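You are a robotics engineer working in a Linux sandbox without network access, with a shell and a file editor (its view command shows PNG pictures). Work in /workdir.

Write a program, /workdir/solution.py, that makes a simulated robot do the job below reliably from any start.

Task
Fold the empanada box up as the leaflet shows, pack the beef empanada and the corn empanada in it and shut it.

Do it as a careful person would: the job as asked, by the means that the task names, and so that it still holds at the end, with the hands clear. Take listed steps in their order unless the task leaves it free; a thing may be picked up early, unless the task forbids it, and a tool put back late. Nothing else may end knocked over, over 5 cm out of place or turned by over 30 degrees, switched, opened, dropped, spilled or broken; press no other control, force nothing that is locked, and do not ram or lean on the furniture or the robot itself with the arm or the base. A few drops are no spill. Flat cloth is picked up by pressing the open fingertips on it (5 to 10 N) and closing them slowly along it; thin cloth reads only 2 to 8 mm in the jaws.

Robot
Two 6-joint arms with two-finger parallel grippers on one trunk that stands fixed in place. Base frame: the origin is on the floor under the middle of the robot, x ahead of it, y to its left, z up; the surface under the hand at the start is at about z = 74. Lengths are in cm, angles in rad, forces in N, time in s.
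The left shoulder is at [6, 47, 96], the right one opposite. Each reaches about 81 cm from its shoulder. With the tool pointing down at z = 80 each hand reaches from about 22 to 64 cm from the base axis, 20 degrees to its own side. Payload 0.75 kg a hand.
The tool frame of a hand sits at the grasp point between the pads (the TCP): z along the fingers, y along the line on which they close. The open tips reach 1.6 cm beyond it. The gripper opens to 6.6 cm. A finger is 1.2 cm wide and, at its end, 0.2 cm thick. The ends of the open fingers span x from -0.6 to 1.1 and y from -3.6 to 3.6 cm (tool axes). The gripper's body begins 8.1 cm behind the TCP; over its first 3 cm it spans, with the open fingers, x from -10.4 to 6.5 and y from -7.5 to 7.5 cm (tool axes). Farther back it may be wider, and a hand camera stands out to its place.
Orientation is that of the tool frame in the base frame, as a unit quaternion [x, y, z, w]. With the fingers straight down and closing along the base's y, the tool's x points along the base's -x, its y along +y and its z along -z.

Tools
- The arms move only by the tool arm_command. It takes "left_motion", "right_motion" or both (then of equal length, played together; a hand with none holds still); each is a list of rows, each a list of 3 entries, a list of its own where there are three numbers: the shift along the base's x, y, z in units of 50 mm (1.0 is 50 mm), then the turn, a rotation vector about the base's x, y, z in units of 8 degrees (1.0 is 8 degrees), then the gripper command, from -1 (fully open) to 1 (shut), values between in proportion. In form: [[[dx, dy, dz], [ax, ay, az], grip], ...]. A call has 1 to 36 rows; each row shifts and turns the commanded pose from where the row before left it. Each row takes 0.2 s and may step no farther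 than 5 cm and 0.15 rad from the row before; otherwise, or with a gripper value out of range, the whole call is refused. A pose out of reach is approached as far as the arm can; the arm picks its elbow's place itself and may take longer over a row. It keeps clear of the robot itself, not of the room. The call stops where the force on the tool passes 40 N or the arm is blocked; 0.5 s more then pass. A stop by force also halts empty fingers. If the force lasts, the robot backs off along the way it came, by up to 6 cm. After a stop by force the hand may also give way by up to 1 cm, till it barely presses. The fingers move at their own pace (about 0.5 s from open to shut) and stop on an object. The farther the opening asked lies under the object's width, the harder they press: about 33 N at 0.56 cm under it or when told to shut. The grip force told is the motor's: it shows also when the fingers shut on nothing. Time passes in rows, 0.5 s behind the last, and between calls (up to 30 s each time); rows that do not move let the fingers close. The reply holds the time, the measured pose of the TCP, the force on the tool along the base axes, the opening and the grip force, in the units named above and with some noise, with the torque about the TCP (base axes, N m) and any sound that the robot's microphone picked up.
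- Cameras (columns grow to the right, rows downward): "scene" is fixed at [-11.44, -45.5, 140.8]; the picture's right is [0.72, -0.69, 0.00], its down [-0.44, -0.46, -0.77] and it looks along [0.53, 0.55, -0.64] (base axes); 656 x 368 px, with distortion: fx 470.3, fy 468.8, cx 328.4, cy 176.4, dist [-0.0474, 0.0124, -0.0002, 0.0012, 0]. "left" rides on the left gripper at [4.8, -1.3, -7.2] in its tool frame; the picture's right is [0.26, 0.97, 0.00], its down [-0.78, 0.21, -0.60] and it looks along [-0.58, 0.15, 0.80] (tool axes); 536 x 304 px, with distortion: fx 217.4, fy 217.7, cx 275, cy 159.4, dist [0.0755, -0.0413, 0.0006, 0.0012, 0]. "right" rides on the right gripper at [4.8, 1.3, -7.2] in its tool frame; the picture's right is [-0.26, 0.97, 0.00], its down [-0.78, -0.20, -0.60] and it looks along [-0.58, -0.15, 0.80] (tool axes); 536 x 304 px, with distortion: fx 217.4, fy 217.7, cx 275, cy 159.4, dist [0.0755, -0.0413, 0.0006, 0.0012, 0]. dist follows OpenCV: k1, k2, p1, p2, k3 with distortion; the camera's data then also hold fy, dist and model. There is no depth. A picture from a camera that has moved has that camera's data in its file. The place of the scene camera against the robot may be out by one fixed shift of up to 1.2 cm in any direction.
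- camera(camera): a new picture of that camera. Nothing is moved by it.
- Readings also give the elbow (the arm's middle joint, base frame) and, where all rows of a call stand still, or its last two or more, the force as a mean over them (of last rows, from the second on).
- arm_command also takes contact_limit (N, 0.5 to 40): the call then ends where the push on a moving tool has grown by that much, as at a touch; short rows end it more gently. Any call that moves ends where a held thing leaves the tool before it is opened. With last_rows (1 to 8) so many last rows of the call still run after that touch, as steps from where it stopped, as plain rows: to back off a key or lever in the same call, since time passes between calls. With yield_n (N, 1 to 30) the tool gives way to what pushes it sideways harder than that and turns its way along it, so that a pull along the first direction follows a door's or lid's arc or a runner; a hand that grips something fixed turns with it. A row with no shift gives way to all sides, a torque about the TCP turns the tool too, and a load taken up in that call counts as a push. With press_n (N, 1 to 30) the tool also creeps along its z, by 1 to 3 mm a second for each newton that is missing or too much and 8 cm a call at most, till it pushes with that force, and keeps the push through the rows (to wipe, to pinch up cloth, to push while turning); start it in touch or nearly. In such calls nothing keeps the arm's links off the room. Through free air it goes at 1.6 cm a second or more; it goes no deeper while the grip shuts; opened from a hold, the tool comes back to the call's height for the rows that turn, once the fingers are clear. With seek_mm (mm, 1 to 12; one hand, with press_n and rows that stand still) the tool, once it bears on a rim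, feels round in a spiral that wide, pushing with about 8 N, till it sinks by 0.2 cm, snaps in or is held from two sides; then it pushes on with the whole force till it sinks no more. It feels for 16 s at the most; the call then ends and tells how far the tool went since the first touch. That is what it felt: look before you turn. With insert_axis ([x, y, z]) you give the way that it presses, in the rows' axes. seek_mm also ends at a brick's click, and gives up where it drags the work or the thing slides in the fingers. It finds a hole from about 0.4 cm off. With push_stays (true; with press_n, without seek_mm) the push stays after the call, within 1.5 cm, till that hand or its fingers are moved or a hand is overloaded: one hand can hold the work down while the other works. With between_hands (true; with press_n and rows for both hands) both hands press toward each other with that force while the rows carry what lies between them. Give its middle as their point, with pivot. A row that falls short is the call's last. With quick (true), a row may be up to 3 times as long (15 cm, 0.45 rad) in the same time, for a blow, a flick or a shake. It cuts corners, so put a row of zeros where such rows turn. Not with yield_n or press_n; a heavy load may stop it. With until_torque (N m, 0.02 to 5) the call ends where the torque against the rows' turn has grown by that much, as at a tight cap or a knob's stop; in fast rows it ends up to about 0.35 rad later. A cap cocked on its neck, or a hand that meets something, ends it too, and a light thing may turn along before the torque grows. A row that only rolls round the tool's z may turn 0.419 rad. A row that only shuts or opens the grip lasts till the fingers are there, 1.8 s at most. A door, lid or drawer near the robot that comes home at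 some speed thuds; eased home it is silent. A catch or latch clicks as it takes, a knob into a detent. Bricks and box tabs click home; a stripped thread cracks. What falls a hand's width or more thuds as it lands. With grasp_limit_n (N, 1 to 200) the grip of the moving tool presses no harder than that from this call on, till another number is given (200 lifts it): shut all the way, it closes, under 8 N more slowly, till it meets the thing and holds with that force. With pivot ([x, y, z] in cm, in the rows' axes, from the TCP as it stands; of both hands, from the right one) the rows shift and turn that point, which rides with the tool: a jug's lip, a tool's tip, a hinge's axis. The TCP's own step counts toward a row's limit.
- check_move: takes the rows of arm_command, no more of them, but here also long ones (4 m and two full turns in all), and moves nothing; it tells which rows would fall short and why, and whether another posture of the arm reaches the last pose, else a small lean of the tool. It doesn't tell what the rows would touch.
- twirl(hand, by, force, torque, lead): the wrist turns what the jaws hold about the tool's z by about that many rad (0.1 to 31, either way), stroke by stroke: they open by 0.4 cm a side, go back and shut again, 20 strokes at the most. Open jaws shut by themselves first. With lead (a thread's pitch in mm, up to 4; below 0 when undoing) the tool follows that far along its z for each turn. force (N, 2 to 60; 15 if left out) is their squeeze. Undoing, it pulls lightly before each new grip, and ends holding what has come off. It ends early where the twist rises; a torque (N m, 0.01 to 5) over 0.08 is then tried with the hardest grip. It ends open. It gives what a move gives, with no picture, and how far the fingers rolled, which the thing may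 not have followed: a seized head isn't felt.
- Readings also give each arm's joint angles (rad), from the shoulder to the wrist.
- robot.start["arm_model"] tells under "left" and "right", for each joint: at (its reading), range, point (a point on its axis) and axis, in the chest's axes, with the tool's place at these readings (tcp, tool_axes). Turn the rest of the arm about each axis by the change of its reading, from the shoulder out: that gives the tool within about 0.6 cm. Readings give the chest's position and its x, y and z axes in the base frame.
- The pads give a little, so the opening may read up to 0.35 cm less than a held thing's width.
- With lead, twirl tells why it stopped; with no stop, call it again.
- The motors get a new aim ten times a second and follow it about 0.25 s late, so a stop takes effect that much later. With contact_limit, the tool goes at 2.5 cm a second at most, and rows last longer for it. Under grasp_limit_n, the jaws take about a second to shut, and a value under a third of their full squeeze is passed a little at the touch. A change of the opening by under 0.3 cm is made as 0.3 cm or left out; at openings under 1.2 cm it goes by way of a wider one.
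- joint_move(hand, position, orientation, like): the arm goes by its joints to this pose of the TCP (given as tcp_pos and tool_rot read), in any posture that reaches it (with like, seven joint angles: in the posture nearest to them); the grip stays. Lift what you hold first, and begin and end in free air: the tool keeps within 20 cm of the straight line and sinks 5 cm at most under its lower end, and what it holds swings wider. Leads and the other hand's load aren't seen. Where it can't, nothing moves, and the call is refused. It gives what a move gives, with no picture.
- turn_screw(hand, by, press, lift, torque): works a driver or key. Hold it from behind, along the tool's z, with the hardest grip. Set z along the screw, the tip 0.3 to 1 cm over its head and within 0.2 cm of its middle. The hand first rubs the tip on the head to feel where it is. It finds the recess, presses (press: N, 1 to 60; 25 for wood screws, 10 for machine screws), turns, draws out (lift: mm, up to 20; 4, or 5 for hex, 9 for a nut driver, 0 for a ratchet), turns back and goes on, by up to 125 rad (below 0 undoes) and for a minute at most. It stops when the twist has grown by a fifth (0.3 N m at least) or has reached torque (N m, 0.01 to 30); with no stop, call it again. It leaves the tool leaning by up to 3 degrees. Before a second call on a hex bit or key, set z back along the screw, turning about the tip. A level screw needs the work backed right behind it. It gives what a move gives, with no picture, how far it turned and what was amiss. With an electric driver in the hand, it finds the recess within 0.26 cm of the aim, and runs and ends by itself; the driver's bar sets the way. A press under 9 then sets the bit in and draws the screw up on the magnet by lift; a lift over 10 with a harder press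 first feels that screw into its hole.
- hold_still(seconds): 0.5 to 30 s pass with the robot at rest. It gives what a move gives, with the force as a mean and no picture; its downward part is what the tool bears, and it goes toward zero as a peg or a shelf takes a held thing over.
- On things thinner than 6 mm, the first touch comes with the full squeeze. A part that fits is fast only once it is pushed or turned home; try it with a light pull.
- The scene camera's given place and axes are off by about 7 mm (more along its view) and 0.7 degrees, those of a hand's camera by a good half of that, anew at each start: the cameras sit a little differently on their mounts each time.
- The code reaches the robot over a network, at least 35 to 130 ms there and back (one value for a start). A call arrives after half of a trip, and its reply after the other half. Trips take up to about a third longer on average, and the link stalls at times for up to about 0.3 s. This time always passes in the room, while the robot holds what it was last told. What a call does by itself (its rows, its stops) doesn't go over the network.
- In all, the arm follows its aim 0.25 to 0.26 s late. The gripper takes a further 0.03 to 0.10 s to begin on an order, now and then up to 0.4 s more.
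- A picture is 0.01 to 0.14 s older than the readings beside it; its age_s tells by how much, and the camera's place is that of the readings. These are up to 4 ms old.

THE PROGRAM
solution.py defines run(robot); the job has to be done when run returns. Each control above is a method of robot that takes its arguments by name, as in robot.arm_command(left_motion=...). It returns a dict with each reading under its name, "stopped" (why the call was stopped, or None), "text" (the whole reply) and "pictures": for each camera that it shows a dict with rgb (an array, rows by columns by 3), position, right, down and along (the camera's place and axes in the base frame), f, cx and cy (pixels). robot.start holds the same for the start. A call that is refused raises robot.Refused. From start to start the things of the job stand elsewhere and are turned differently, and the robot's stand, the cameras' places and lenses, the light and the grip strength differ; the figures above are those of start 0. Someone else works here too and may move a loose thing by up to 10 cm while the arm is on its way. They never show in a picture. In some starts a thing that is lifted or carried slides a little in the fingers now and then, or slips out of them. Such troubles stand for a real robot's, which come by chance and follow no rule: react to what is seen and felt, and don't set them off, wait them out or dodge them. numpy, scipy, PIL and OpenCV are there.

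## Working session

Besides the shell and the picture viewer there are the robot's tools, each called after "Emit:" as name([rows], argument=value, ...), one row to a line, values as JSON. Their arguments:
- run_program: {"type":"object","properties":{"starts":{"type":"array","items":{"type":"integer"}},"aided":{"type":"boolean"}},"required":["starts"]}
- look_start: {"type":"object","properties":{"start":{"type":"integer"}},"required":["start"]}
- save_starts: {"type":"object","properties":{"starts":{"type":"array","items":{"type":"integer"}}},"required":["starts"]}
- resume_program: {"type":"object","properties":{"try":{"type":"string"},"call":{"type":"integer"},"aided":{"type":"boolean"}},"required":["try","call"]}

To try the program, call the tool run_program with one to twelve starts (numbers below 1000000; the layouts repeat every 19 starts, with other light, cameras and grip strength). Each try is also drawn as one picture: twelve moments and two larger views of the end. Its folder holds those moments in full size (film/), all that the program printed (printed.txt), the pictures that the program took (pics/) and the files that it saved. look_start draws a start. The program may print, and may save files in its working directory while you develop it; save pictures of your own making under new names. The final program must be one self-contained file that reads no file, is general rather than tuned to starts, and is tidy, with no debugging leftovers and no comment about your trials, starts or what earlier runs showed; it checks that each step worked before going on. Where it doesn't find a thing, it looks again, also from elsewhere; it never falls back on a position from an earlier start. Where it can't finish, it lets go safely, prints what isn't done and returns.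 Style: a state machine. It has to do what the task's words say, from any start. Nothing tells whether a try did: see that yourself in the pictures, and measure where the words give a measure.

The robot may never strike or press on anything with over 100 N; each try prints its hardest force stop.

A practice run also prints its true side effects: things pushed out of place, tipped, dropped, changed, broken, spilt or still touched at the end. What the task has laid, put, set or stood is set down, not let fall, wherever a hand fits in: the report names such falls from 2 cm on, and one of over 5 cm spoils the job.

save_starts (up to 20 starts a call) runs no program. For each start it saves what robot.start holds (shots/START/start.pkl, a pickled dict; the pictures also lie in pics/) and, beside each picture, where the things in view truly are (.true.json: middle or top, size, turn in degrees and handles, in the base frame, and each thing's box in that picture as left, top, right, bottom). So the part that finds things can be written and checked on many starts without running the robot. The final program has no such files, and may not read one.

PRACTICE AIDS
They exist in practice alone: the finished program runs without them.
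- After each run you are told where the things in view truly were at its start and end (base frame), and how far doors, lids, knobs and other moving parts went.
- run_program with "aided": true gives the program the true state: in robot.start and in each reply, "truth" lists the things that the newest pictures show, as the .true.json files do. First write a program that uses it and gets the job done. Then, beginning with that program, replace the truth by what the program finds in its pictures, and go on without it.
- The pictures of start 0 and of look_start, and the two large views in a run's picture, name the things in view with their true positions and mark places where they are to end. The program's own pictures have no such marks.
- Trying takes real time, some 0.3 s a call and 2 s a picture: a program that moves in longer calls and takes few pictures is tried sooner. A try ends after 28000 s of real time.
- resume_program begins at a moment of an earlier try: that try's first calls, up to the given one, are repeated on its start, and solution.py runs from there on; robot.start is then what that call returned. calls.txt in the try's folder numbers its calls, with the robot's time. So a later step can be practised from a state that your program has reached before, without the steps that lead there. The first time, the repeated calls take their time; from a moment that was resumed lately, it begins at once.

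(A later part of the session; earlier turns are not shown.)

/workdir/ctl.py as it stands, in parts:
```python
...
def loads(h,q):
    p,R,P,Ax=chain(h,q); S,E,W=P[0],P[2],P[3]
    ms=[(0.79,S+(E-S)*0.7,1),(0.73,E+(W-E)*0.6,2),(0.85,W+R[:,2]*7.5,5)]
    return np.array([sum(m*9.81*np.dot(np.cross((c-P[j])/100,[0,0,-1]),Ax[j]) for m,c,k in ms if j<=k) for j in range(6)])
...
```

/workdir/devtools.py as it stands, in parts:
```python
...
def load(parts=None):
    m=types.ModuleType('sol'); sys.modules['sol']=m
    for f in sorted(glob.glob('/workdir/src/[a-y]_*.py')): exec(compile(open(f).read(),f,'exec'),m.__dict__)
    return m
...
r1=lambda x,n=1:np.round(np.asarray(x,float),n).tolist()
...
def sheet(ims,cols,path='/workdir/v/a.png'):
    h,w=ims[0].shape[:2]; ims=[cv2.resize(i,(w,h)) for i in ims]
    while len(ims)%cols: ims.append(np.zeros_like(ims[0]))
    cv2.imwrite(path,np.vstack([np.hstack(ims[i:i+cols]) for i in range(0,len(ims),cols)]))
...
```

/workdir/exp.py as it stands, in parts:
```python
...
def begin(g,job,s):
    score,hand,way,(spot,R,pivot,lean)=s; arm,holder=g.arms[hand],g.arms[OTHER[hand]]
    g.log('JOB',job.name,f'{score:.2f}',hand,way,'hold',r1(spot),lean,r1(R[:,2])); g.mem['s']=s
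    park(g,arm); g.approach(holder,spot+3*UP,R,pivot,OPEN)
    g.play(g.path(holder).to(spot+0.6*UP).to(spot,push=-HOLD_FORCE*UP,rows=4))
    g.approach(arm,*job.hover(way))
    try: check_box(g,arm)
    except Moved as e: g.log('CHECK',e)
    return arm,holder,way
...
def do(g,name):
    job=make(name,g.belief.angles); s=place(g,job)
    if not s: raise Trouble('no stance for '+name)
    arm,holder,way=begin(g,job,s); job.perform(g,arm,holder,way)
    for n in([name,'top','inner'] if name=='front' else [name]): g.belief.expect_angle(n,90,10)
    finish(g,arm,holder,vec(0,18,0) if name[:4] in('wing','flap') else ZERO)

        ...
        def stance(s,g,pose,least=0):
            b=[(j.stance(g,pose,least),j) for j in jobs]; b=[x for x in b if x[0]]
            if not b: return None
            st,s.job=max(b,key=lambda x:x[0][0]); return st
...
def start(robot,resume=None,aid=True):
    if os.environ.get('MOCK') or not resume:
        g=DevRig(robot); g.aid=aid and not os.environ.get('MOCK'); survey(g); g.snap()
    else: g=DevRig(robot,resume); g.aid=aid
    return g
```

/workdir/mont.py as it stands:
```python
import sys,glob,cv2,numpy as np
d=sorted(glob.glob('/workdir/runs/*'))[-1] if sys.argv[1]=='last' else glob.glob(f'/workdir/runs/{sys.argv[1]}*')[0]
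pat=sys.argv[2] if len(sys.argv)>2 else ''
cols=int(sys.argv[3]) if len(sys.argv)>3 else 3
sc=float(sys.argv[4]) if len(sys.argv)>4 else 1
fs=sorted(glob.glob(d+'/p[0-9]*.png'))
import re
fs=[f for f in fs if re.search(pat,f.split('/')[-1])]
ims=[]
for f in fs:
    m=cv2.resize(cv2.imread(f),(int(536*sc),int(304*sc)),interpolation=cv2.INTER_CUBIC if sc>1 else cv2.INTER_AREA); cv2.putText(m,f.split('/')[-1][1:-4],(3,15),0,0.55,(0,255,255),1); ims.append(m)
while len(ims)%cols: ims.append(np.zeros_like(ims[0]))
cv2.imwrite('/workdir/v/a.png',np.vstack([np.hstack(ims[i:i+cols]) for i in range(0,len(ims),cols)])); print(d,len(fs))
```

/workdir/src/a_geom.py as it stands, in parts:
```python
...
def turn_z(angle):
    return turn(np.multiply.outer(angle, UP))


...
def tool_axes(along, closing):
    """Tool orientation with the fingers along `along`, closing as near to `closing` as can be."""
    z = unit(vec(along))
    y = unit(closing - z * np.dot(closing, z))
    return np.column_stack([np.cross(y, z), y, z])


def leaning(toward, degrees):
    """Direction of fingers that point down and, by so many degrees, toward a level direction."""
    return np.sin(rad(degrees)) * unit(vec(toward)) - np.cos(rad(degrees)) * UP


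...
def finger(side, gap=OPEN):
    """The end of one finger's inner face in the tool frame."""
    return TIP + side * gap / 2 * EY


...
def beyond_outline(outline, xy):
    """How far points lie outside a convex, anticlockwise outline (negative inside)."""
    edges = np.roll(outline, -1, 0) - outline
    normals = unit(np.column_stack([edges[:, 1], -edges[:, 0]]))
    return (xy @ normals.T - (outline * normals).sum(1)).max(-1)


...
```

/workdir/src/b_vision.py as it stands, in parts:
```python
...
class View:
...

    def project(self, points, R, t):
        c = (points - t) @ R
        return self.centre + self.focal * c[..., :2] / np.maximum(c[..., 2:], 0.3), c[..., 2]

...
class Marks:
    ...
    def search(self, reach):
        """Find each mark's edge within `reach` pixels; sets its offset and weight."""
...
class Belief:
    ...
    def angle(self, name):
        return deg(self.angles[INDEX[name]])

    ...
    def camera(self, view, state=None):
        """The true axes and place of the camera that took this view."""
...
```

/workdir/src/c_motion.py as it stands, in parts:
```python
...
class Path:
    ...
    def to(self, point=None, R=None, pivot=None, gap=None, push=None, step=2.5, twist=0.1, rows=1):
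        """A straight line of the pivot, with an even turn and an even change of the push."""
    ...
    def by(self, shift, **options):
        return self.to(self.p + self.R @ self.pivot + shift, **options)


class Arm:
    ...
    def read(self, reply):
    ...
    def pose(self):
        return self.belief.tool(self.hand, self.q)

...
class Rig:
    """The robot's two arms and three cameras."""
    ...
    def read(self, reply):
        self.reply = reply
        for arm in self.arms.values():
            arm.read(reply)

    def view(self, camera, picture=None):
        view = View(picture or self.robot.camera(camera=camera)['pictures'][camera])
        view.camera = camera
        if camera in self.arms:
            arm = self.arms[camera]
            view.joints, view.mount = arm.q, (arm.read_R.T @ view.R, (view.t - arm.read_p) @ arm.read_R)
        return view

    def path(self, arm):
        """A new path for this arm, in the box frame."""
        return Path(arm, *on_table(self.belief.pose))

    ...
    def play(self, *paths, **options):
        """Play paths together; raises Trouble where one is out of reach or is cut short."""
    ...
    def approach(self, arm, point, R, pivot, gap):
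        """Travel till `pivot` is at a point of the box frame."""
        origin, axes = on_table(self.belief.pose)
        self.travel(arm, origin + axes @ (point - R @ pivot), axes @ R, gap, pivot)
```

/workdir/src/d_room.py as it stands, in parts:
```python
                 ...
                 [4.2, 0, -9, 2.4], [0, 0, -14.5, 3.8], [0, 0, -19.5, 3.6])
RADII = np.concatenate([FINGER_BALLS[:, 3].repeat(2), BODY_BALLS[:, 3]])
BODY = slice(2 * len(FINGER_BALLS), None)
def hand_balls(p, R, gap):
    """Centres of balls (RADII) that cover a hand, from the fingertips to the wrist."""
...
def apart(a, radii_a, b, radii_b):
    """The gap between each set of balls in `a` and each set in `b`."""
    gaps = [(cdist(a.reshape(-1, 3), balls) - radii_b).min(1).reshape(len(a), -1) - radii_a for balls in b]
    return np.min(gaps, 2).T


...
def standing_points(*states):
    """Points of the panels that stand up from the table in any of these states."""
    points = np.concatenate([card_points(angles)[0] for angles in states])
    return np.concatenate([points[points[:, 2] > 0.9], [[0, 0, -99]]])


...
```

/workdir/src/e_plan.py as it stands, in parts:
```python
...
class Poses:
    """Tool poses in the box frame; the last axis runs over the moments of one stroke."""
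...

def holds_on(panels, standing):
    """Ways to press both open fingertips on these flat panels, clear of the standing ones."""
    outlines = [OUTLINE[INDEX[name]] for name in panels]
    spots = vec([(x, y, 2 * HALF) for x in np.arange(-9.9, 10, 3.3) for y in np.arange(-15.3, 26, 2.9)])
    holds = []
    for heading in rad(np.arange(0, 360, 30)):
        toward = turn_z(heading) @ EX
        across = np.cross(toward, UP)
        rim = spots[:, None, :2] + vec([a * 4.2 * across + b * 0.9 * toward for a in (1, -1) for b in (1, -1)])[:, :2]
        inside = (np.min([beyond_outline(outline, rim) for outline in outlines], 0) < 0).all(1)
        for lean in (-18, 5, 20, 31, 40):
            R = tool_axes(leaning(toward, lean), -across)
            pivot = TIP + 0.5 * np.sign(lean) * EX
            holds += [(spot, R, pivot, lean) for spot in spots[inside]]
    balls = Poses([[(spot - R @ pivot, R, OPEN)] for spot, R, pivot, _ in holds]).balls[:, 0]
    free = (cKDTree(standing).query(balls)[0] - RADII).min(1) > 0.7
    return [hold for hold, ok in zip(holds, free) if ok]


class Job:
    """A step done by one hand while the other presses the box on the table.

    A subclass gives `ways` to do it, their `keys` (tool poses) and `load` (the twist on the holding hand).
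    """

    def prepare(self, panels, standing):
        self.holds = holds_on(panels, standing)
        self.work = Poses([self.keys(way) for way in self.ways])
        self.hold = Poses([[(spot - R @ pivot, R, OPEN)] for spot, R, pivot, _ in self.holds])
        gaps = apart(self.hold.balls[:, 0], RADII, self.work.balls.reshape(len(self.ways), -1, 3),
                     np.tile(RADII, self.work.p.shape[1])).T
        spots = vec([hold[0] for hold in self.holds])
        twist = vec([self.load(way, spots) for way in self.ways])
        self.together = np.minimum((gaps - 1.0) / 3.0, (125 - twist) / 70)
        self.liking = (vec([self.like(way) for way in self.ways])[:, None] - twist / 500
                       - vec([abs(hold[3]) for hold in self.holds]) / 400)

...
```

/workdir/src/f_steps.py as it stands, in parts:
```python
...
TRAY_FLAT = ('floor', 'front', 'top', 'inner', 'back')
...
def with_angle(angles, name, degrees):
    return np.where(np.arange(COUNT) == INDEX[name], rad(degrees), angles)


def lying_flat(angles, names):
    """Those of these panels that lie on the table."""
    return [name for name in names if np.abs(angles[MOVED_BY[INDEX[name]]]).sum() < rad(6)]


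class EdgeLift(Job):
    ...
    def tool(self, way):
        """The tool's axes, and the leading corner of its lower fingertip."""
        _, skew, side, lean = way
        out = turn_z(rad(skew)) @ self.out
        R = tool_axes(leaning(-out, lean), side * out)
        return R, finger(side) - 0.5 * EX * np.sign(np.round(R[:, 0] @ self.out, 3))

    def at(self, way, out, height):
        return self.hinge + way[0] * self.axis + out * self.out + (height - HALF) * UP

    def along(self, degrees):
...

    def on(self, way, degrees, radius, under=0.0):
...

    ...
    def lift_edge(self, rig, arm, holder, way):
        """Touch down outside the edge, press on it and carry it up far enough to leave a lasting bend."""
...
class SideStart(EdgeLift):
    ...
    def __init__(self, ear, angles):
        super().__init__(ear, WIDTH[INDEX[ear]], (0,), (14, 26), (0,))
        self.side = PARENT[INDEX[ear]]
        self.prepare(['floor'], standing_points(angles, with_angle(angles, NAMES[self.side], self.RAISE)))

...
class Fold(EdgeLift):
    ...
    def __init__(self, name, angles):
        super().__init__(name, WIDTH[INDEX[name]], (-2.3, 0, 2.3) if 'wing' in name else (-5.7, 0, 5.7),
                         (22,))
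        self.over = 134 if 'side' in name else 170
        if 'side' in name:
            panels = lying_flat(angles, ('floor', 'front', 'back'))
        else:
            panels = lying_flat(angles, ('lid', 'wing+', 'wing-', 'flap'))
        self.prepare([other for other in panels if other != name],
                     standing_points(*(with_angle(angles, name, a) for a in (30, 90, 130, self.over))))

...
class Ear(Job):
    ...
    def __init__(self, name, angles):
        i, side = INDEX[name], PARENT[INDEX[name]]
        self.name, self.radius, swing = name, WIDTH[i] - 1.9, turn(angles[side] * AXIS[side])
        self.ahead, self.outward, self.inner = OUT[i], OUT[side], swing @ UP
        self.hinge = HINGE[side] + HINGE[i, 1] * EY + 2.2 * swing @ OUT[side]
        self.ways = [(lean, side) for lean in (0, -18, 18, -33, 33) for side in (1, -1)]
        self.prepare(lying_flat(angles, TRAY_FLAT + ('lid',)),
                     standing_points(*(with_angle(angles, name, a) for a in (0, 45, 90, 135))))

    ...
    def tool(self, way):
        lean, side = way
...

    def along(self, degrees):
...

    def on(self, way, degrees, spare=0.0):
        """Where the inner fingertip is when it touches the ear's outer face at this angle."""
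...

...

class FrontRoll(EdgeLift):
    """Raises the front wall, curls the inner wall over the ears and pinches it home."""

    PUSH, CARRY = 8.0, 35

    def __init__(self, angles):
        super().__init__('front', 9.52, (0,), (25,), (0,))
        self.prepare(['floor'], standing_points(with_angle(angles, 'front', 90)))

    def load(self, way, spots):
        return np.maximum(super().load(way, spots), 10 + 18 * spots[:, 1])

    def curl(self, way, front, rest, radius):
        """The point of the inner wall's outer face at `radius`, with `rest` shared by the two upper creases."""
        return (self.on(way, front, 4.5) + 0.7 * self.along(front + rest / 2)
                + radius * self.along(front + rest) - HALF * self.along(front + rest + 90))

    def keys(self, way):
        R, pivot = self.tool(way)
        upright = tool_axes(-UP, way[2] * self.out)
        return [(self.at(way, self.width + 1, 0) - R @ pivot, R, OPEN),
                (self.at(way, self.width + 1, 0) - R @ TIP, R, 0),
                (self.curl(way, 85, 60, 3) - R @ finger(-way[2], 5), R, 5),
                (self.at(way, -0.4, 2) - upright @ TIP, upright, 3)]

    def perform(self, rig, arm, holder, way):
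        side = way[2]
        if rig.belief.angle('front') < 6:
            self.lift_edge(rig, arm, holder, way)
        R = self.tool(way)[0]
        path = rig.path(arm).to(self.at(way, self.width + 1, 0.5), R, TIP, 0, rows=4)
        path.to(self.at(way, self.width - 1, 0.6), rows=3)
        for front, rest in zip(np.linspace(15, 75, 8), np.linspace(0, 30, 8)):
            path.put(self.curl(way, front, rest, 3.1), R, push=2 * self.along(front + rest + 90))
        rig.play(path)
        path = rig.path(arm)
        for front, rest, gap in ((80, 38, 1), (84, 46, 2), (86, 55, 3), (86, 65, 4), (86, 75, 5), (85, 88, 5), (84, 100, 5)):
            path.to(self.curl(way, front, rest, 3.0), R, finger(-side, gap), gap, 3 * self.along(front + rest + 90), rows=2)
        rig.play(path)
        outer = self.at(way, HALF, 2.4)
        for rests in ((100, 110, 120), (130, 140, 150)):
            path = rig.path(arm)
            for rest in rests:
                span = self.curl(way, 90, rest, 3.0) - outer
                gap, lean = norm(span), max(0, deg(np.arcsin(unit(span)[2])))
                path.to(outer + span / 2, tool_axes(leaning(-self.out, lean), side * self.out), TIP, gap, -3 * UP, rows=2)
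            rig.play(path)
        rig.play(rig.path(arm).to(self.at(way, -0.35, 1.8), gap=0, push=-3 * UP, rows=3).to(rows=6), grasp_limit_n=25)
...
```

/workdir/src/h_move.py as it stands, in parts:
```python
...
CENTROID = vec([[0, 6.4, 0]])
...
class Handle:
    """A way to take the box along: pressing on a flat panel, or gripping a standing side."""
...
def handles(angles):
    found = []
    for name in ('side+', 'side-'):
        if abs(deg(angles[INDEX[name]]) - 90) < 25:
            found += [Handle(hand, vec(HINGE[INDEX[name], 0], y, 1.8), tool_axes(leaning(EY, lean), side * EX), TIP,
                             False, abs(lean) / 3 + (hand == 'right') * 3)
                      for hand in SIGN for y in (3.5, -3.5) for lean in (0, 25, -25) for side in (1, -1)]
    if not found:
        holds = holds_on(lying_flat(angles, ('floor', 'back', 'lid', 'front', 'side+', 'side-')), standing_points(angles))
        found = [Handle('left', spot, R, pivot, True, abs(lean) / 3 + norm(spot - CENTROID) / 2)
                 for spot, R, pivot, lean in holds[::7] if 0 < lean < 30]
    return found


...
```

Emit:
resume_program(try="028_start0", call=119, aided=true)

```text
start 0: the program ran to its end; ended at 653 s after 72 calls; force stops 0; side effects: none; picture: runs/029_start0/film.png
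truly, at the start (base frame, cm): empanada box middle [41.8, 21.8, 74.1], turned 164.0 degrees; beef empanada middle [34.4, -21.6, 76.1], turned 32.0 degrees; empanada box inside top [41.7, 21.7, 74.3], turned 164.0 degrees; corn empanada middle [38.7, -30.7, 76.1], turned 17.0 degrees; serving board middle [36.5, -26.1, 74.4], turned 25.0 degrees; empanada box lid flap middle [34.0, -5.3, 74.1], turned to 0.0 degrees (shut 90.0, open 0.0); empanada box left lid wing middle [45.4, 0.4, 74.1], turned to 0.0 degrees (shut 90.0, open 0.0); empanada box lid middle [36.5, 3.3, 74.1], turned to 0.0 degrees (shut 90.0, open 0.0); empanada box right back ear middle [29.1, 15.2, 74.1], turned to 0.0 degrees (shut 90.0, open 0.0); empanada box back wall middle [39.1, 12.3, 74.1], turned to -0.0 degrees (shut 90.0, open 0.0); empanada box right lid wing middle [27.3, 5.6, 74.1], turned to 0.0 degrees (shut 90.0, open 0.0); empanada box right side middle [31.8, 24.7, 74.1], turned to 0.0 degrees (shut 90.0, open 0.0); empanada box left back ear middle [49.1, 9.5, 74.1], turned to 0.0 degrees (shut 90.0, open 0.0); empanada box left side middle [51.8, 19.0, 74.1], turned to 0.0 degrees (shut 90.0, open 0.0); empanada box front wall middle [44.5, 31.4, 74.1], turned to -0.0 degrees (shut 90.0, open 0.0); empanada box right front ear middle [34.6, 34.5, 74.1], turned to -0.0 degrees (shut 90.0, open 0.0)
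truly, at the end (base frame, cm): empanada box middle [41.3, 22.2, 74.2], turned 177.0 degrees; beef empanada middle [34.4, -21.6, 76.1], turned 32.0 degrees; empanada box inside top [41.3, 22.1, 74.3], turned 177.0 degrees; corn empanada middle [38.7, -30.7, 76.1], turned 17.0 degrees; empanada box right front ear middle [35.7, 29.8, 77.1], turned to 89.6 degrees (shut 90.0, open 0.0); empanada box right side middle [32.6, 22.6, 76.3], turned to 75.0 degrees (shut 90.0, open 0.0); empanada box right back ear middle [34.7, 15.0, 77.0], turned to 85.0 degrees (shut 90.0, open 0.0); empanada box left front ear middle [48.7, 29.5, 77.6], turned to 84.6 degrees (shut 90.0, open 0.0); empanada box front wall middle [41.8, 32.1, 74.2], turned to -0.0 degrees (shut 90.0, open 0.0); empanada box wall top middle [41.9, 34.7, 74.2], turned to -0.0 degrees (shut 90.0, open 0.0); empanada box left side middle [50.7, 21.8, 76.0], turned to 55.6 degrees (shut 90.0, open 0.0); empanada box left back ear middle [48.3, 14.4, 77.4], turned to 86.0 degrees (shut 90.0, open 0.0); empanada box inner wall middle [42.0, 37.3, 74.2], turned to 0.0 degrees (shut 90.0, open 0.0); empanada box back wall middle [40.8, 12.3, 74.2], turned to 0.0 degrees (shut 90.0, open 0.0); empanada box lid middle [40.4, 2.9, 74.1], turned to 0.0 degrees (shut 90.0, open 0.0); empanada box right lid wing middle [31.0, 3.1, 74.2], turned to 0.2 degrees (shut 90.0, open 0.0)
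truly, parts that move: empanada box lid flap turns from 90 (shut) to 0 (open) degrees: 0 at the start, 0 to 0.1 on the way, 0.1 at the end; empanada box left lid wing turns from 90 (shut) to 0 (open) degrees: 0 at the start, -0.1 to 0.2 on the way, 0.1 at the end; empanada box lid turns from 90 (shut) to 0 (open) degrees: 0 at the start, 0 to 1.1 on the way, 0 at the end; empanada box right back ear turns from 90 (shut) to 0 (open) degrees: 0 at the start, -1.1 to 142.4 on the way, 85 at the end; empanada box back wall turns from 90 (shut) to 0 (open) degrees: -0 at the start, -1.4 to 0.1 on the way, 0 at the end; empanada box right lid wing turns from 90 (shut) to 0 (open) degrees: 0 at the start, 0 to 0.2 on the way, 0.2 at the end; empanada box right side turns from 90 (shut) to 0 (open) degrees: 0 at the start, 0 to 135.3 on the way, 75 at the end; empanada box left back ear turns from 90 (shut) to 0 (open) degrees: 0 at the start, 0 to 145.2 on the way, 86 at the end
```

```bash
cd /workdir && ./ll 200 | grep -v 'finish\|begin'
```

```text
/workdir/runs/029_start0
121 look l BAD 126/227 d[0.0, 0.0],0.0 err[0.6, -0.3],-2 | 33.5,19.2,176 S+=80 S-=61 Ef+=-1.2 Ef-=0.8 Eb+=9 Eb-=13 | 
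121 look l BAD 23/231 d[0.0, 0.0],0.0 err[-0.9, 3.5],-6 | 33.5,19.2,176  | 
OBSERVE FAILED the box was not found
JOB front ear- 0.89 left (0, 1) hold [-0.0, 7.9, 0.3] 31 [-0.3, -0.4, -0.9]
126 look l ok 57/68 d[-0.04, -0.03],0.1 err[0.2, 0.0],0 | 33.5,19.2,176  | 
127 perform |l e[-0.02,0.25,0.06] 0.7 F[5,-4,1] | 33.5,19.2,176 Ef-=140
128 wait 33.5,19.2,176 S-=59 Ef-=142
129 perform |l e[0.15,0.05,-0.16] 0.2 F[0,-1,-3] | 33.5,19.2,176 S-=58 Ef-=85
134 look l BAD 128/233 d[0.0, 0.0],0.0 err[0.1, -0.2],0 | 33.6,19.4,176  | 
134 look l BAD 128/233 d[0.0, 0.0],0.0 err[-1.0, 1.2],-6 | 33.6,19.4,176  | 
OBSERVE FAILED the box was not found
JOB back ear- 1.00 left (0, -1) hold [3.3, 16.6, 0.3] 5 [0.1, 0.0, -1.0]
139 look l ok 93/132 d[-0.12, -0.11],0.4 err[0.1, -0.1],0 | 33.6,19.4,176  | 
140 perform |l e[-0.36,-0.73,0.04] 1.0 F[-5,5,-2] | 33.6,19.4,176 S-=59 Eb-=145
141 wait 33.6,19.4,176 S-=56 Eb-=144
142 perform |l e[0.18,0.07,0.13] 0.3 F[0,-0,-3] | 33.6,19.4,176 Eb-=86
147 look l BAD 131/238 d[0.0, 0.0],0.0 err[0.1, -0.1],0 | 33.6,19.4,176  | 
147 look l BAD 132/239 d[0.0, 0.0],0.0 err[-0.5, 1.3],-4 | 33.6,19.4,176  | 
OBSERVE FAILED the box was not found
MOVE left [8.2, 3.5, 1.8] False [33.8, 19.4, 176.0] -> [41.4, 23.4, 186.0] 6
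150 look l ok 56/69 d[0.02, -0.06],0.4 err[0.3, -0.0],0 | 33.6,19.4,176  | 
151 move_box |l e[0.12,-0.09,0.13] 0.3 F[-2,1,3] o0.18/33 | 33.6,19.4,176 S+=89
152 move_box |l e[-0.34,-0.15,0.12] 0.1 F[-3,4,2] o0.18/32 | 40.8,23.2,-174 S+=90
153 move_box |l e[0.36,0.1,0.15] 0.3 F[1,-1,-3] | 40.8,23.2,-174 S+=80
156 look l ok 186/224 d[-0.45, -0.26],0.0 err[0.1, -0.0],0 | 40.8,23.2,-174  | 
JOB back ear+ 0.98 left (0, 1) hold [3.3, 22.4, 0.3] -18 [-0.0, -0.3, -1.0]
161 look l ok 115/141 d[0.26, 0.04],0.0 err[0.4, 0.0],0 | 40.8,23.2,-174  | 
162 perform |l e[0.57,-0.15,-0.07] 1.1 F[-3,5,-2] | 41.0,23.3,-175 F=0.5 B=-0.5 S+=78 Eb+=142
163 wait 41.0,23.3,-175 S+=76
164 perform |l e[0.3,0.16,-0.02] 0.3 F[-0,-1,-3] | 41.0,23.3,-175 S+=75 Eb+=85
169 look l ok 153/231 d[0.14, 0.28],-0.4 err[0.2, 0.1],1 | 41.1,23.4,-175  | 
MOVE left [8.2, 3.5, 1.8] False [41.3, 23.5, 185.7] -> [41.3, 21.5, 175.7] 2
172 look l ok 63/65 d[0.0, -0.09],-0.1 err[0.2, 0.0],1 | 41.1,23.4,-175  | 
173 move_box |l e[0.16,-0.04,0.05] 0.4 F[-1,0,6] o0.18/33 | 40.9,23.4,-174 F=0 S+=89
174 move_box |l e[0.07,0.2,0.07] 1.2 F[2,1,6] o0.18/33 | 41.1,21.9,177 
175 move_box |l e[0.39,0.08,0.17] 0.3 F[0,0,-3] | 41.1,21.9,177 S+=81
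178 look l ok 199/225 d[-0.1, 0.34],1.7 err[0.1, -0.1],0 | 41.1,21.9,177  | 
JOB front ear+ 0.75 left (0, 1) hold [-0.0, 10.8, 0.3] 40 [-0.3, -0.6, -0.8]
183 look l BAD 13/26 d[0.0, 0.0],0.0 err[0.1, -0.1],0 | 41.1,21.9,177  | 
184 perform |l e[0.6,0.4,-0.08] 0.8 F[2,-3,2] | 41.1,21.9,177 S+=78 Ef+=150
185 wait 41.1,21.9,177 S+=77
186 perform |l e[0.41,0.21,0.04] 0.1 F[1,-1,-3] | 41.1,21.9,177 S+=75 Ef+=90
191 look l ok 149/207 d[0.31, 0.52],-0.0 err[0.2, 0.2],0 | 41.3,22.2,177  | 
```

```bash
cd /workdir
python3 mont.py last 'p(147|178|191)' 2 1.3
```

```text
/workdir/runs/029_start0 3
```

View /workdir/v/a.png

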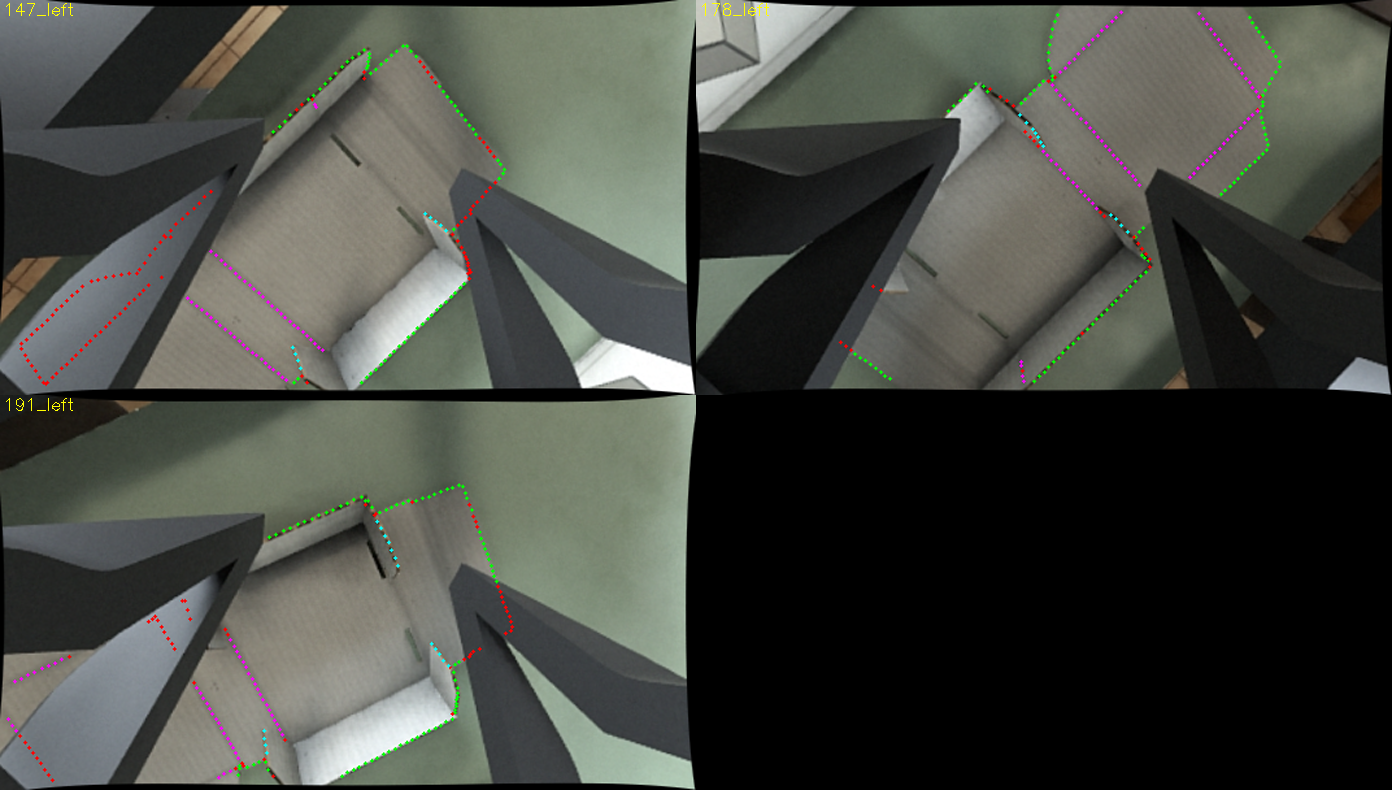

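```bash
cd /workdir && python3 - <<'E'
s=open('src/b_vision.py').read()
s=s.replace('''    def project(self, points, R, t):''','''    def blank_out(self, mask):
        """Make these pixels count as showing nothing."""
        for image in (self.features, self.table, self.pale, self.food, self.wood):
            image[mask > 0] = 0

    def project(self, points, R, t):''',1)
open('src/b_vision.py','w').write(s)
s=open('src/c_motion.py').read()
s=s.replace('''    def path(self, arm):''','''    def hide_hands(self, view):
        """Blank out the parts of a view that show the robot's hands."""
        R, t = self.belief.camera(view)
        mask = np.zeros(view.light.shape, np.uint8)
        for arm in self.arms.values():
            p, axes = arm.pose()
            if arm.hand == view.camera:
                for side in (1, -1):
                    corners = (FINGER_HULL + arm.opening / 2 * EY) * [1, side, 1]
                    pixels = view.project(p + corners @ axes.T, R, t)[0]
                    cv2.fillConvexPoly(mask, cv2.convexHull(pixels.round().astype(np.int32)), 1)
            else:
                pixels, depth = view.project(hand_balls(p, axes, arm.opening), R, t)
                for pixel, distance, radius in zip(pixels, depth, RADII):
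                    if distance > 2 * radius:
                        cv2.circle(mask, pixel.round().astype(int).tolist(), int(view.focal[0] * radius / distance), 1, -1)
        view.blank_out(mask)

    def path(self, arm):''',1)
open('src/c_motion.py','w').write(s)
s=open('src/d_room.py').read()
s=s.replace("RADII = np","FINGER_HULL = vec([-0.08, 0, 1.67], [0.91, 0, 1.67], [0.91, 0.2, 1.67], [-1.6, 0, -4.4], [2.6, 1.7, -3.2], [-1.6, 5, -4.4],\n                  [1.9, 5, -4.4])\nRADII = np",1)
open('src/d_room.py','w').write(s)
E
cat > t13.py <<'E'
from devtools import *
ims=[]
for f in ('029_start0/v147_left','029_start0/v183_left','028_start0/v087_right','029_start0/v139_left'):
    d=pickle.load(open(f'runs/{f}.pkl','rb')); n=int(re.search(r'v(\d+)',f).group(1))
    sn=pickle.load(open(f'runs/{f.split("/")[0]}/snaps.pkl','rb')); g=Rig.__new__(Rig); g.belief,g.arms=pickle.loads(sn[n])[:2]
    v=g.view(d['camera'],d['pic']); g.hide_hands(v)
    im=v.rgb[...,::-1].astype(np.uint8).copy(); im[v.features[...,1]==0,2]=130; ims.append(im)
sheet(ims,2)
E
python3 t13.py
```

```text
(no output)
```

View /workdir/v/a.png

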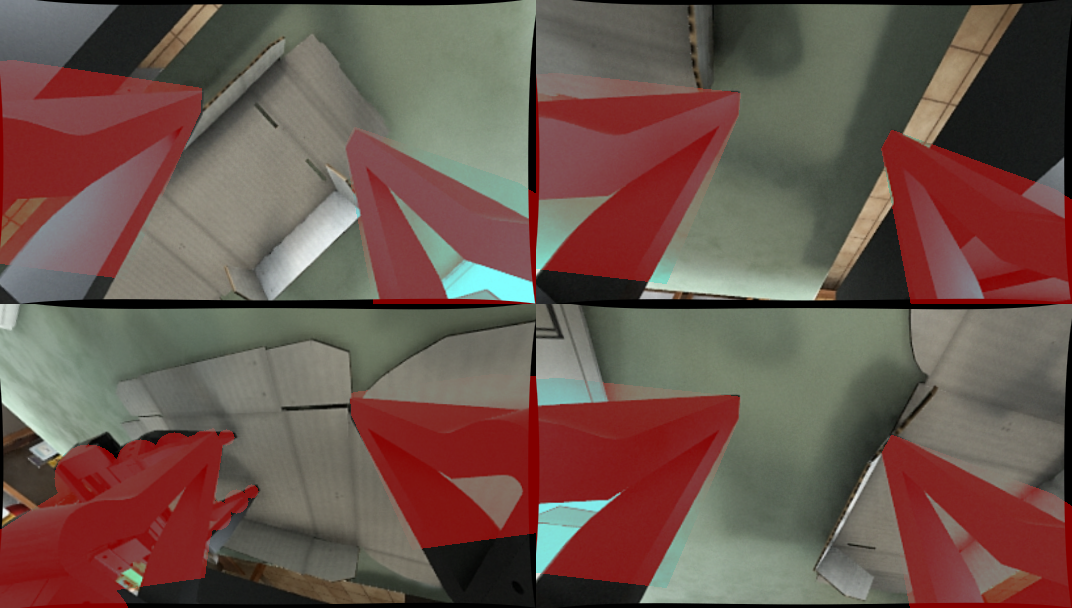

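```bash
cd /workdir && python3 - <<'E'
s=open('src/d_room.py').read()
s=s.replace("[-1.6, 0, -4.4], [2.6, 1.7, -3.2], [-1.6, 5, -4.4],\n                  [1.9, 5, -4.4])","[-1.8, 0, -5.6], [2.35, 1.7, -3.2], [-1.8, 5, -5.6],\n                  [1.6, 5, -4.4])")
open('src/d_room.py','w').write(s)
s=open('src/c_motion.py').read()
s=s.replace("(view.t - arm.read_p) @ arm.read_R)\n        return view","(view.t - arm.read_p) @ arm.read_R)\n        self.hide_hands(view)\n        return view")
open('src/c_motion.py','w').write(s)
s=open('src/f_steps.py').read()
s=s[:s.index("class FrontRoll")]+'''class FrontRoll(EdgeLift):
    """Raises the front wall, curls the inner wall over the ears and pinches it home."""

    PUSH, CARRY = 8.0, 45
    # front wall's angle, the two upper creases' angles together, the tool's lean, the jaws' gap
    RISE = ((22, 6, 30, 0), (45, 14, 30, 0), (70, 24, 28, 0), (86, 32, 22, 0.5))
    CURL = ((89, 42, 18, 3), (89, 55, 14, 4.6), (89, 75, 8, 4.6), (89, 100, 4, 4.4), (89, 120, 0, 3.8), (89, 140, 0, 3.0))

    def __init__(self, angles):
        super().__init__('front', 9.52, (0,), (22,), (0,))
        self.prepare(['floor'], standing_points(with_angle(angles, 'front', 90)))

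    def load(self, way, spots):
        return np.maximum(super().load(way, spots), 10 + 14 * spots[:, 1])

    def curl(self, way, front, rest, lean, gap):
        """The inner fingertip on the inner wall's outer face: its place, the tool's axes, the pivot, the gap."""
        point = (self.on(way, front, 4.5) + 0.7 * self.along(front + rest / 2)
                 + 3.2 * self.along(front + rest) - 2 * HALF * self.along(front + rest + 90))
        return point, tool_axes(leaning(-self.out, lean), way[2] * self.out), finger(-way[2], gap), gap

    def keys(self, way):
        R, pivot = self.tool(way)
        stops = [(self.at(way, self.width + 1, 0), R, pivot, OPEN)]
        stops += [self.curl(way, *stop) for stop in (self.RISE[0], self.CURL[1], self.CURL[-1])]
        return [(point - R @ pivot, R, gap) for point, R, pivot, gap in stops]

    def perform(self, rig, arm, holder, way):
        if rig.belief.angle('front') < 12:
            self.lift_edge(rig, arm, holder, way)
        R = self.curl(way, *self.RISE[0])[1]
        path = rig.path(arm).to(self.at(way, self.width + 1, 1.5), R, TIP, 0, rows=4)
        for stops in (self.RISE, self.CURL[:3], self.CURL[3:]):
            for stop in stops:
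                path.to(*self.curl(way, *stop), (2 + stop[1] / 30) * self.along(stop[0] + stop[1] + 90), step=0.7, rows=2)
            rig.play(path)
            path = rig.path(arm)
        rig.play(path.to(self.at(way, -0.35, 1.6), pivot=TIP, gap=0, push=-2 * UP, rows=5).to(rows=6))
        rig.play(rig.path(arm).to(gap=3.0, push=ZERO, rows=4).by(6 * UP))
'''
open('src/f_steps.py','w').write(s)
E
cat > offl.py <<'E'
from devtools import *
def rig_at(run,n):
    sn=pickle.load(open(glob.glob(f'/workdir/runs/{run}_*')[0]+'/snaps.pkl','rb')); n=max(k for k in sn if k<=n)
    g=Rig.__new__(Rig); g.belief,g.arms,g.T,g.mem,g.room=pickle.loads(sn[n]); g.left,g.right=g.arms['left'],g.arms['right']; return g
def fmap(g,job,yaws=(150,180,210),xs=range(28,52,3),ys=range(8,40,3)):
    print('x:',list(xs),' yaws',yaws)
    for y in ys:
        print(f'{y:3d}','   '.join(''.join((lambda s:'. ' if not s else s[1][0]+str(min(9,int(s[0]*10))))(job.stance(g,vec(x,y,rad(w)))) for x in xs) for w in yaws))
E
python3 - <<'E'
import sys; sys.path.insert(0,'/workdir')
from offl import *
g=rig_at('029',191); print(r1(deg(g.belief.angles),0),g.belief.pose)
j=FrontRoll(g.belief.angles); print(len(j.holds),j.together.max(),(j.together>0.5).sum())
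s=j.stance(g,g.belief.pose); print(s)
fmap(g,j)
E
```

```text
[0.0, -0.0, -0.0, -0.0, -0.0, -0.0, 0.0, 76.0, 88.0, 85.0, 0.0, 56.0, 84.0, 86.0, 0.0] [41.49798237 22.36525477  3.09439108]
188 -0.16622418200923347 0
None
x: [28, 31, 34, 37, 40, 43, 46, 49]  yaws (150, 180, 210)
  8 . . . . . . . .    . . . . . . . .    . . . . . . . . 
 11 . . . . . . . .    . . . . . . . .    . . . . . . . . 
 14 . . . . . . . .    . . . . . . . .    . . . . . . . . 
 17 . . . . . . . .    . . . . . . . .    . . . . . . . . 
 20 . . . . . . . .    . . . . . . . .    . . . . . . . . 
 23 . . . . . . . .    . . . . . . . .    . . . . . . . . 
 26 . . . . . . . .    . . . . . . . .    . . . . . . . . 
 29 . . . . . . . .    . . . . . . . .    . . . . . . . . 
 32 . . . . . . . .    . . . . . . . .    . . . . . . . . 
 35 . . . . . . . .    . . . . . . . .    . . . . . . . . 
 38 . . . . . . . .    . . . . . . . .    . . . . . . . . 
```

```bash
cd /workdir && sed -i 's/for lean in (-18, 5, 20, 31, 40):/for lean in (-38, -28, -15, 5, 20, 31, 40):/' src/e_plan.py && python3 - <<'E'
import sys; sys.path.insert(0,'/workdir')
from offl import *
g=rig_at('029',191)
j=FrontRoll(g.belief.angles); print(len(j.holds),j.together.max(),(j.together>0.5).sum())
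gaps=apart(j.hold.balls[:,0],RADII,j.work.balls.reshape(len(j.ways),-1,3),np.tile(RADII,j.work.p.shape[1])).T
for k in np.argsort(-gaps.max(0))[:14]: h=j.holds[k]; print(r1(h[0]),h[3],r1(h[1][:,2]),r1(gaps[:,k]),r1(j.together[:,k]))
s=j.stance(g,g.belief.pose); print(s and s[:3])
fmap(g,j)
E
```

```text
230 0.8223047358720268 2
[-3.3, 2.1, 0.3] -38 [0.3, -0.5, -0.8] [3.1, 3.5] [0.7, 0.8]
[-3.3, -0.8, 0.3] -38 [0.5, -0.3, -0.8] [1.7, 2.3] [0.2, 0.4]
[-6.6, -0.8, 0.3] -28 [0.5, -0.0, -0.9] [1.0, 2.1] [-0.0, 0.4]
[-0.0, 2.1, 0.3] -38 [-0.3, -0.5, -0.8] [1.9, 1.8] [0.3, 0.3]
[-3.3, -0.8, 0.3] -38 [0.3, -0.5, -0.8] [1.2, 1.8] [0.1, 0.3]
[-3.3, 2.1, 0.3] -28 [0.2, -0.4, -0.9] [1.1, 1.5] [0.0, 0.2]
[-0.0, 2.1, 0.3] -38 [0.5, -0.3, -0.8] [1.1, 1.4] [0.0, 0.1]
[-0.0, 2.1, 0.3] -38 [-0.5, -0.3, -0.8] [1.4, 1.1] [0.1, 0.0]
[-3.3, 2.1, 0.3] -28 [-0.0, -0.5, -0.9] [0.9, 1.3] [-0.0, 0.1]
[-3.3, -0.8, 0.3] -38 [-0.0, -0.6, -0.8] [0.4, 0.8] [-0.2, -0.1]
[-3.3, 5.0, 0.3] 5 [0.0, 0.1, -1.0] [0.1, 0.5] [-0.3, -0.2]
[-3.3, -0.8, 0.3] -28 [0.4, -0.2, -0.9] [-0.1, 0.4] [-0.4, -0.2]
[-3.3, -0.8, 0.3] -28 [0.2, -0.4, -0.9] [-0.4, 0.2] [-0.5, -0.3]
[-0.0, 2.1, 0.3] -28 [-0.0, -0.5, -0.9] [0.1, 0.1] [-0.3, -0.3]
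None
x: [28, 31, 34, 37, 40, 43, 46, 49]  yaws (150, 180, 210)
  8 l6l6l6l5l6l6l3l3   l6l7l1l1l1l2l3l3   . . . . . . l1l1
 11 l6l6l6l6l6l3. .    l6l0l0l1l1l1l1.    . . . . . . l0. 
 14 l6l6l6l5. . . .    l0l2l2l1. . . .    . . . . . . . . 
 17 l6l6l2. . . . .    . l3l2. . . . .    . . . . . . . . 
 20 l3. . . . . . .    . l0. . . . . .    . . . . . . . . 
 23 . . . . . . . .    . . . . . . . .    . . . . . . . . 
 26 . . . . . . . .    . . . . . . . .    . . . . . . . . 
 29 . . . . . . . .    . . . . . . . .    . . . . . . . . 
 32 . . . . . . . .    . . . . . . . .    . . . . . . . . 
 35 . . . . . . . .    . . . . . . . .    . . . . . . . . 
 38 . . . . . . . .    . . . . . . . .    . . . . . . . . 
```

```bash
cd /workdir && python3 - <<'E'
s=open('src/e_plan.py').read()
old=s[s.index("def holds_on"):s.index("class Job")]
new='''class Hold:
    """Fingertips pressed on a spot of the box."""

    def __init__(self, spot, R, lean, gap):
        self.spot, self.R, self.lean, self.gap = spot, R, lean, gap
        self.pivot = TIP - 0.5 * EX * np.sign(np.round(R[2, 0], 2))
        self.key = spot - R @ self.pivot, R, gap


def clear_of(holds, standing):
    balls = Poses([[hold.key] for hold in holds]).balls[:, 0]
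    free = (cKDTree(standing).query(balls)[0] - RADII).min(1) > 0.7
    return [hold for hold, ok in zip(holds, free) if ok]


def holds_on(panels, standing):
    """Ways to press both open fingertips on these flat panels, clear of the standing ones."""
    outlines = [OUTLINE[INDEX[name]] for name in panels]
    spots = vec([(x, y, 2 * HALF) for x in np.arange(-9.9, 10, 3.3) for y in np.arange(-15.3, 26, 2.9)])
    holds = []
    for heading in rad(np.arange(0, 360, 30)):
        toward = turn_z(heading) @ EX
        across = np.cross(toward, UP)
        rim = spots[:, None, :2] + vec([a * 4.2 * across + b * 0.9 * toward for a in (1, -1) for b in (1, -1)])[:, :2]
        inside = (np.min([beyond_outline(outline, rim) for outline in outlines], 0) < 0).all(1)
        for lean in (-18, 5, 20, 31, 40):
            R = tool_axes(leaning(toward, lean), -across)
            holds += [Hold(spot, R, lean, OPEN) for spot in spots[inside]]
    return clear_of(holds, standing)


def holds_from_behind(standing):
    """Ways to press the shut fingertips on the floor, reaching in between the back ears."""
    return clear_of([Hold(vec(x, y, 2 * HALF), tool_axes(leaning(turn_z(rad(skew)) @ -EY, lean), closing), lean, 0)
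                     for x in (-2, 0, 2) for y in (2, 3.5, 5) for skew in range(-45, 46, 15) for lean in (20, 31, 40)
                     for closing in (np.cross(turn_z(rad(skew)) @ EY, UP), -np.cross(turn_z(rad(skew)) @ EY, UP), UP, -UP)],
                    standing)


'''
s=s.replace(old,new)
s=s.replace('''    def prepare(self, panels, standing):
        self.holds = holds_on(panels, standing)
''','''    def prepare(self, holds):
        self.holds = holds
''')
s=s.replace("Poses([[(spot - R @ pivot, R, OPEN)] for spot, R, pivot, _ in self.holds])","Poses([[hold.key] for hold in holds])")
s=s.replace("vec([hold[0] for hold in self.holds])","vec([hold.spot for hold in holds])").replace("vec([abs(hold[3]) for hold in self.holds])","vec([abs(hold.lean) for hold in holds])")
open('src/e_plan.py','w').write(s)
s=open('src/f_steps.py').read()
s=s.replace("self.prepare(['floor'], standing_points(angles, with_angle(angles, NAMES[self.side], self.RAISE)))","self.prepare(holds_on(['floor'], standing_points(angles, with_angle(angles, NAMES[self.side], self.RAISE))))")
s=s.replace("""        self.prepare([other for other in panels if other != name],
                     standing_points(*(with_angle(angles, name, a) for a in (30, 90, 130, self.over))))""","""        self.prepare(holds_on([other for other in panels if other != name],
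                              standing_points(*(with_angle(angles, name, a) for a in (30, 90, 130, self.over)))))""")
s=s.replace("""        self.prepare(lying_flat(angles, TRAY_FLAT + ('lid',)),
                     standing_points(*(with_angle(angles, name, a) for a in (0, 45, 90, 135))))""","""        self.prepare(holds_on(lying_flat(angles, TRAY_FLAT + ('lid',)),
                              standing_points(*(with_angle(angles, name, a) for a in (0, 45, 90, 135)))))""")
s=s.replace("self.prepare(['floor'], standing_points(with_angle(angles, 'front', 90)))","self.prepare(holds_from_behind(standing_points(angles)))")
open('src/f_steps.py','w').write(s)
s=open('src/h_move.py').read()
s=s.replace("""Handle('left', spot, R, pivot, True, abs(lean) / 3 + norm(spot - CENTROID) / 2)
                 for spot, R, pivot, lean in holds[::7] if 0 < lean < 30]""","""Handle('left', hold.spot, hold.R, hold.pivot, True, hold.lean / 3 + norm(hold.spot - CENTROID) / 2)
                 for hold in holds[::7] if 0 < hold.lean < 30]""")
s=s.replace("- 90) < 25:","- 90) < 40:")
open('src/h_move.py','w').write(s)
s=open('exp.py').read()
s=s.replace("score,hand,way,(spot,R,pivot,lean)=s;","score,hand,way,h=s; spot,R,pivot,lean=h.spot,h.R,h.pivot,h.lean;").replace("g.approach(holder,spot+3*UP,R,pivot,OPEN)","g.approach(holder,spot+3*UP,R,pivot,h.gap)")
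open('exp.py','w').write(s)
E
python3 - <<'E'
import sys; sys.path.insert(0,'/workdir')
from offl import *
g=rig_at('029',191)
j=FrontRoll(g.belief.angles); print(len(j.holds),j.together.max(),(j.together>0.5).sum())
print(Hold(ZERO,tool_axes(leaning(EX,30),EY),30,6).pivot, Hold(ZERO,tool_axes(leaning(EX,30),-np.cross(EX,UP)),30,6).pivot)
s=j.stance(g,g.belief.pose); print(s and s[:3])
fmap(g,j)
E
```

```text
500 0.9086358079124804 164
[0.85 0.   1.78] [0.85 0.   1.78]
None
x: [28, 31, 34, 37, 40, 43, 46, 49]  yaws (150, 180, 210)
  8 l4l6l7l7l7l7l7l3   l8l9l9l7l8l9l8l6   . . . . . . l1l1
 11 l4l6l7l7l7l8l7l6   l8l9l9l9l9l8l7l2   . . . . . . l0. 
 14 l4l6l7l8l8l6l6l1   l8l9l9l9l8l6l1.    . . . . . . . . 
 17 l4l7l7l7l6l4. .    l8l9l7l6l5. . .    . . . . . . . . 
 20 l3l6l6l5l0. . .    l7l6l6l2. . . .    . . . . . . . . 
 23 l3l3l0. . . . .    l5l1. . . . . .    . . . . . . . . 
 26 . . . . . . . .    . . . . . . . .    . . . . . . . . 
 29 . . . . . . . .    . . . . . . . .    . . . . . . . . 
 32 . . . . . . . .    . . . . . . . .    . . . . . . . . 
 35 . . . . . . . .    . . . . . . . .    . . . . . . . . 
 38 . . . . . . . .    . . . . . . . .    . . . . . . . . 
```

```bash
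cd /workdir && cat > solution.py <<'E'
import sys; sys.path.insert(0,'/workdir')
from exp import *
def run(robot):
    g=start(robot,('029',191))
    do(g,'front')
E
```

```text
(no output)
```

Emit:
resume_program(try="029_start0", call=191, aided=true)

```text
start 0: the program ran to its end; ended at 728 s after 27 calls; force stops 0; side effects: none; picture: runs/030_start0/film.png
truly, at the start (base frame, cm): empanada box middle [41.8, 21.8, 74.1], turned 164.0 degrees; beef empanada middle [34.4, -21.6, 76.1], turned 32.0 degrees; empanada box inside top [41.7, 21.7, 74.3], turned 164.0 degrees; corn empanada middle [38.7, -30.7, 76.1], turned 17.0 degrees; serving board middle [36.5, -26.1, 74.4], turned 25.0 degrees; empanada box lid flap middle [34.0, -5.3, 74.1], turned to 0.0 degrees (shut 90.0, open 0.0); empanada box left lid wing middle [45.4, 0.4, 74.1], turned to 0.0 degrees (shut 90.0, open 0.0); empanada box lid middle [36.5, 3.3, 74.1], turned to 0.0 degrees (shut 90.0, open 0.0); empanada box right back ear middle [29.1, 15.2, 74.1], turned to 0.0 degrees (shut 90.0, open 0.0); empanada box back wall middle [39.1, 12.3, 74.1], turned to -0.0 degrees (shut 90.0, open 0.0); empanada box right lid wing middle [27.3, 5.6, 74.1], turned to 0.0 degrees (shut 90.0, open 0.0); empanada box right side middle [31.8, 24.7, 74.1], turned to 0.0 degrees (shut 90.0, open 0.0); empanada box left back ear middle [49.1, 9.5, 74.1], turned to 0.0 degrees (shut 90.0, open 0.0); empanada box left side middle [51.8, 19.0, 74.1], turned to 0.0 degrees (shut 90.0, open 0.0); empanada box front wall middle [44.5, 31.4, 74.1], turned to -0.0 degrees (shut 90.0, open 0.0); empanada box right front ear middle [34.6, 34.5, 74.1], turned to -0.0 degrees (shut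 90.0, open 0.0)
truly, at the end (base frame, cm): empanada box middle [35.3, 16.6, 74.2], turned 167.0 degrees; beef empanada middle [34.4, -21.6, 76.1], turned 32.0 degrees; empanada box inside top [35.3, 16.4, 74.3], turned 167.0 degrees; corn empanada middle [38.7, -30.7, 76.1], turned 17.0 degrees; empanada box right front ear middle [31.3, 25.0, 76.8], turned to 89.6 degrees (shut 90.0, open 0.0); empanada box right side middle [27.0, 18.4, 76.4], turned to 80.8 degrees (shut 90.0, open 0.0); empanada box left front ear middle [43.9, 22.5, 77.6], turned to 84.6 degrees (shut 90.0, open 0.0); empanada box right back ear middle [27.8, 10.5, 76.8], turned to 85.0 degrees (shut 90.0, open 0.0); empanada box front wall middle [37.5, 26.3, 74.2], turned to 0.0 degrees (shut 90.0, open 0.0); empanada box wall top middle [38.0, 28.8, 74.2], turned to 9.5 degrees (shut 90.0, open 0.0); empanada box inner wall middle [38.6, 31.3, 74.6], turned to -0.6 degrees (shut 90.0, open 0.0); empanada box left side middle [44.5, 14.5, 76.0], turned to 55.6 degrees (shut 90.0, open 0.0); empanada box left back ear middle [40.8, 7.7, 77.4], turned to 85.9 degrees (shut 90.0, open 0.0); empanada box back wall middle [33.1, 6.9, 74.1], turned to -0.0 degrees (shut 90.0, open 0.0); empanada box lid middle [31.1, -2.3, 74.1], turned to 0.0 degrees (shut 90.0, open 0.0); empanada box right lid wing middle [21.9, -0.5, 74.2], turned to 0.2 degrees (shut 90.0, open 0.0)
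truly, parts that move: empanada box lid flap turns from 90 (shut) to 0 (open) degrees: 0 at the start, 0 to 0.1 on the way, 0.1 at the end; empanada box left lid wing turns from 90 (shut) to 0 (open) degrees: 0 at the start, 0 to 0.1 on the way, 0.1 at the end; empanada box lid turns from 90 (shut) to 0 (open) degrees: 0 at the start, -0.1 to 0.4 on the way, 0 at the end; empanada box right back ear turns from 90 (shut) to 0 (open) degrees: 0 at the start, 0 to 142.4 on the way, 85 at the end; empanada box back wall turns from 90 (shut) to 0 (open) degrees: -0 at the start, -0.5 to 0.1 on the way, -0 at the end; empanada box right lid wing turns from 90 (shut) to 0 (open) degrees: 0 at the start, 0 to 0.2 on the way, 0.2 at the end; empanada box right side turns from 90 (shut) to 0 (open) degrees: 0 at the start, 0 to 89.7 on the way, 80.8 at the end; empanada box left back ear turns from 90 (shut) to 0 (open) degrees: 0 at the start, 0 to 145.2 on the way, 85.9 at the end
```

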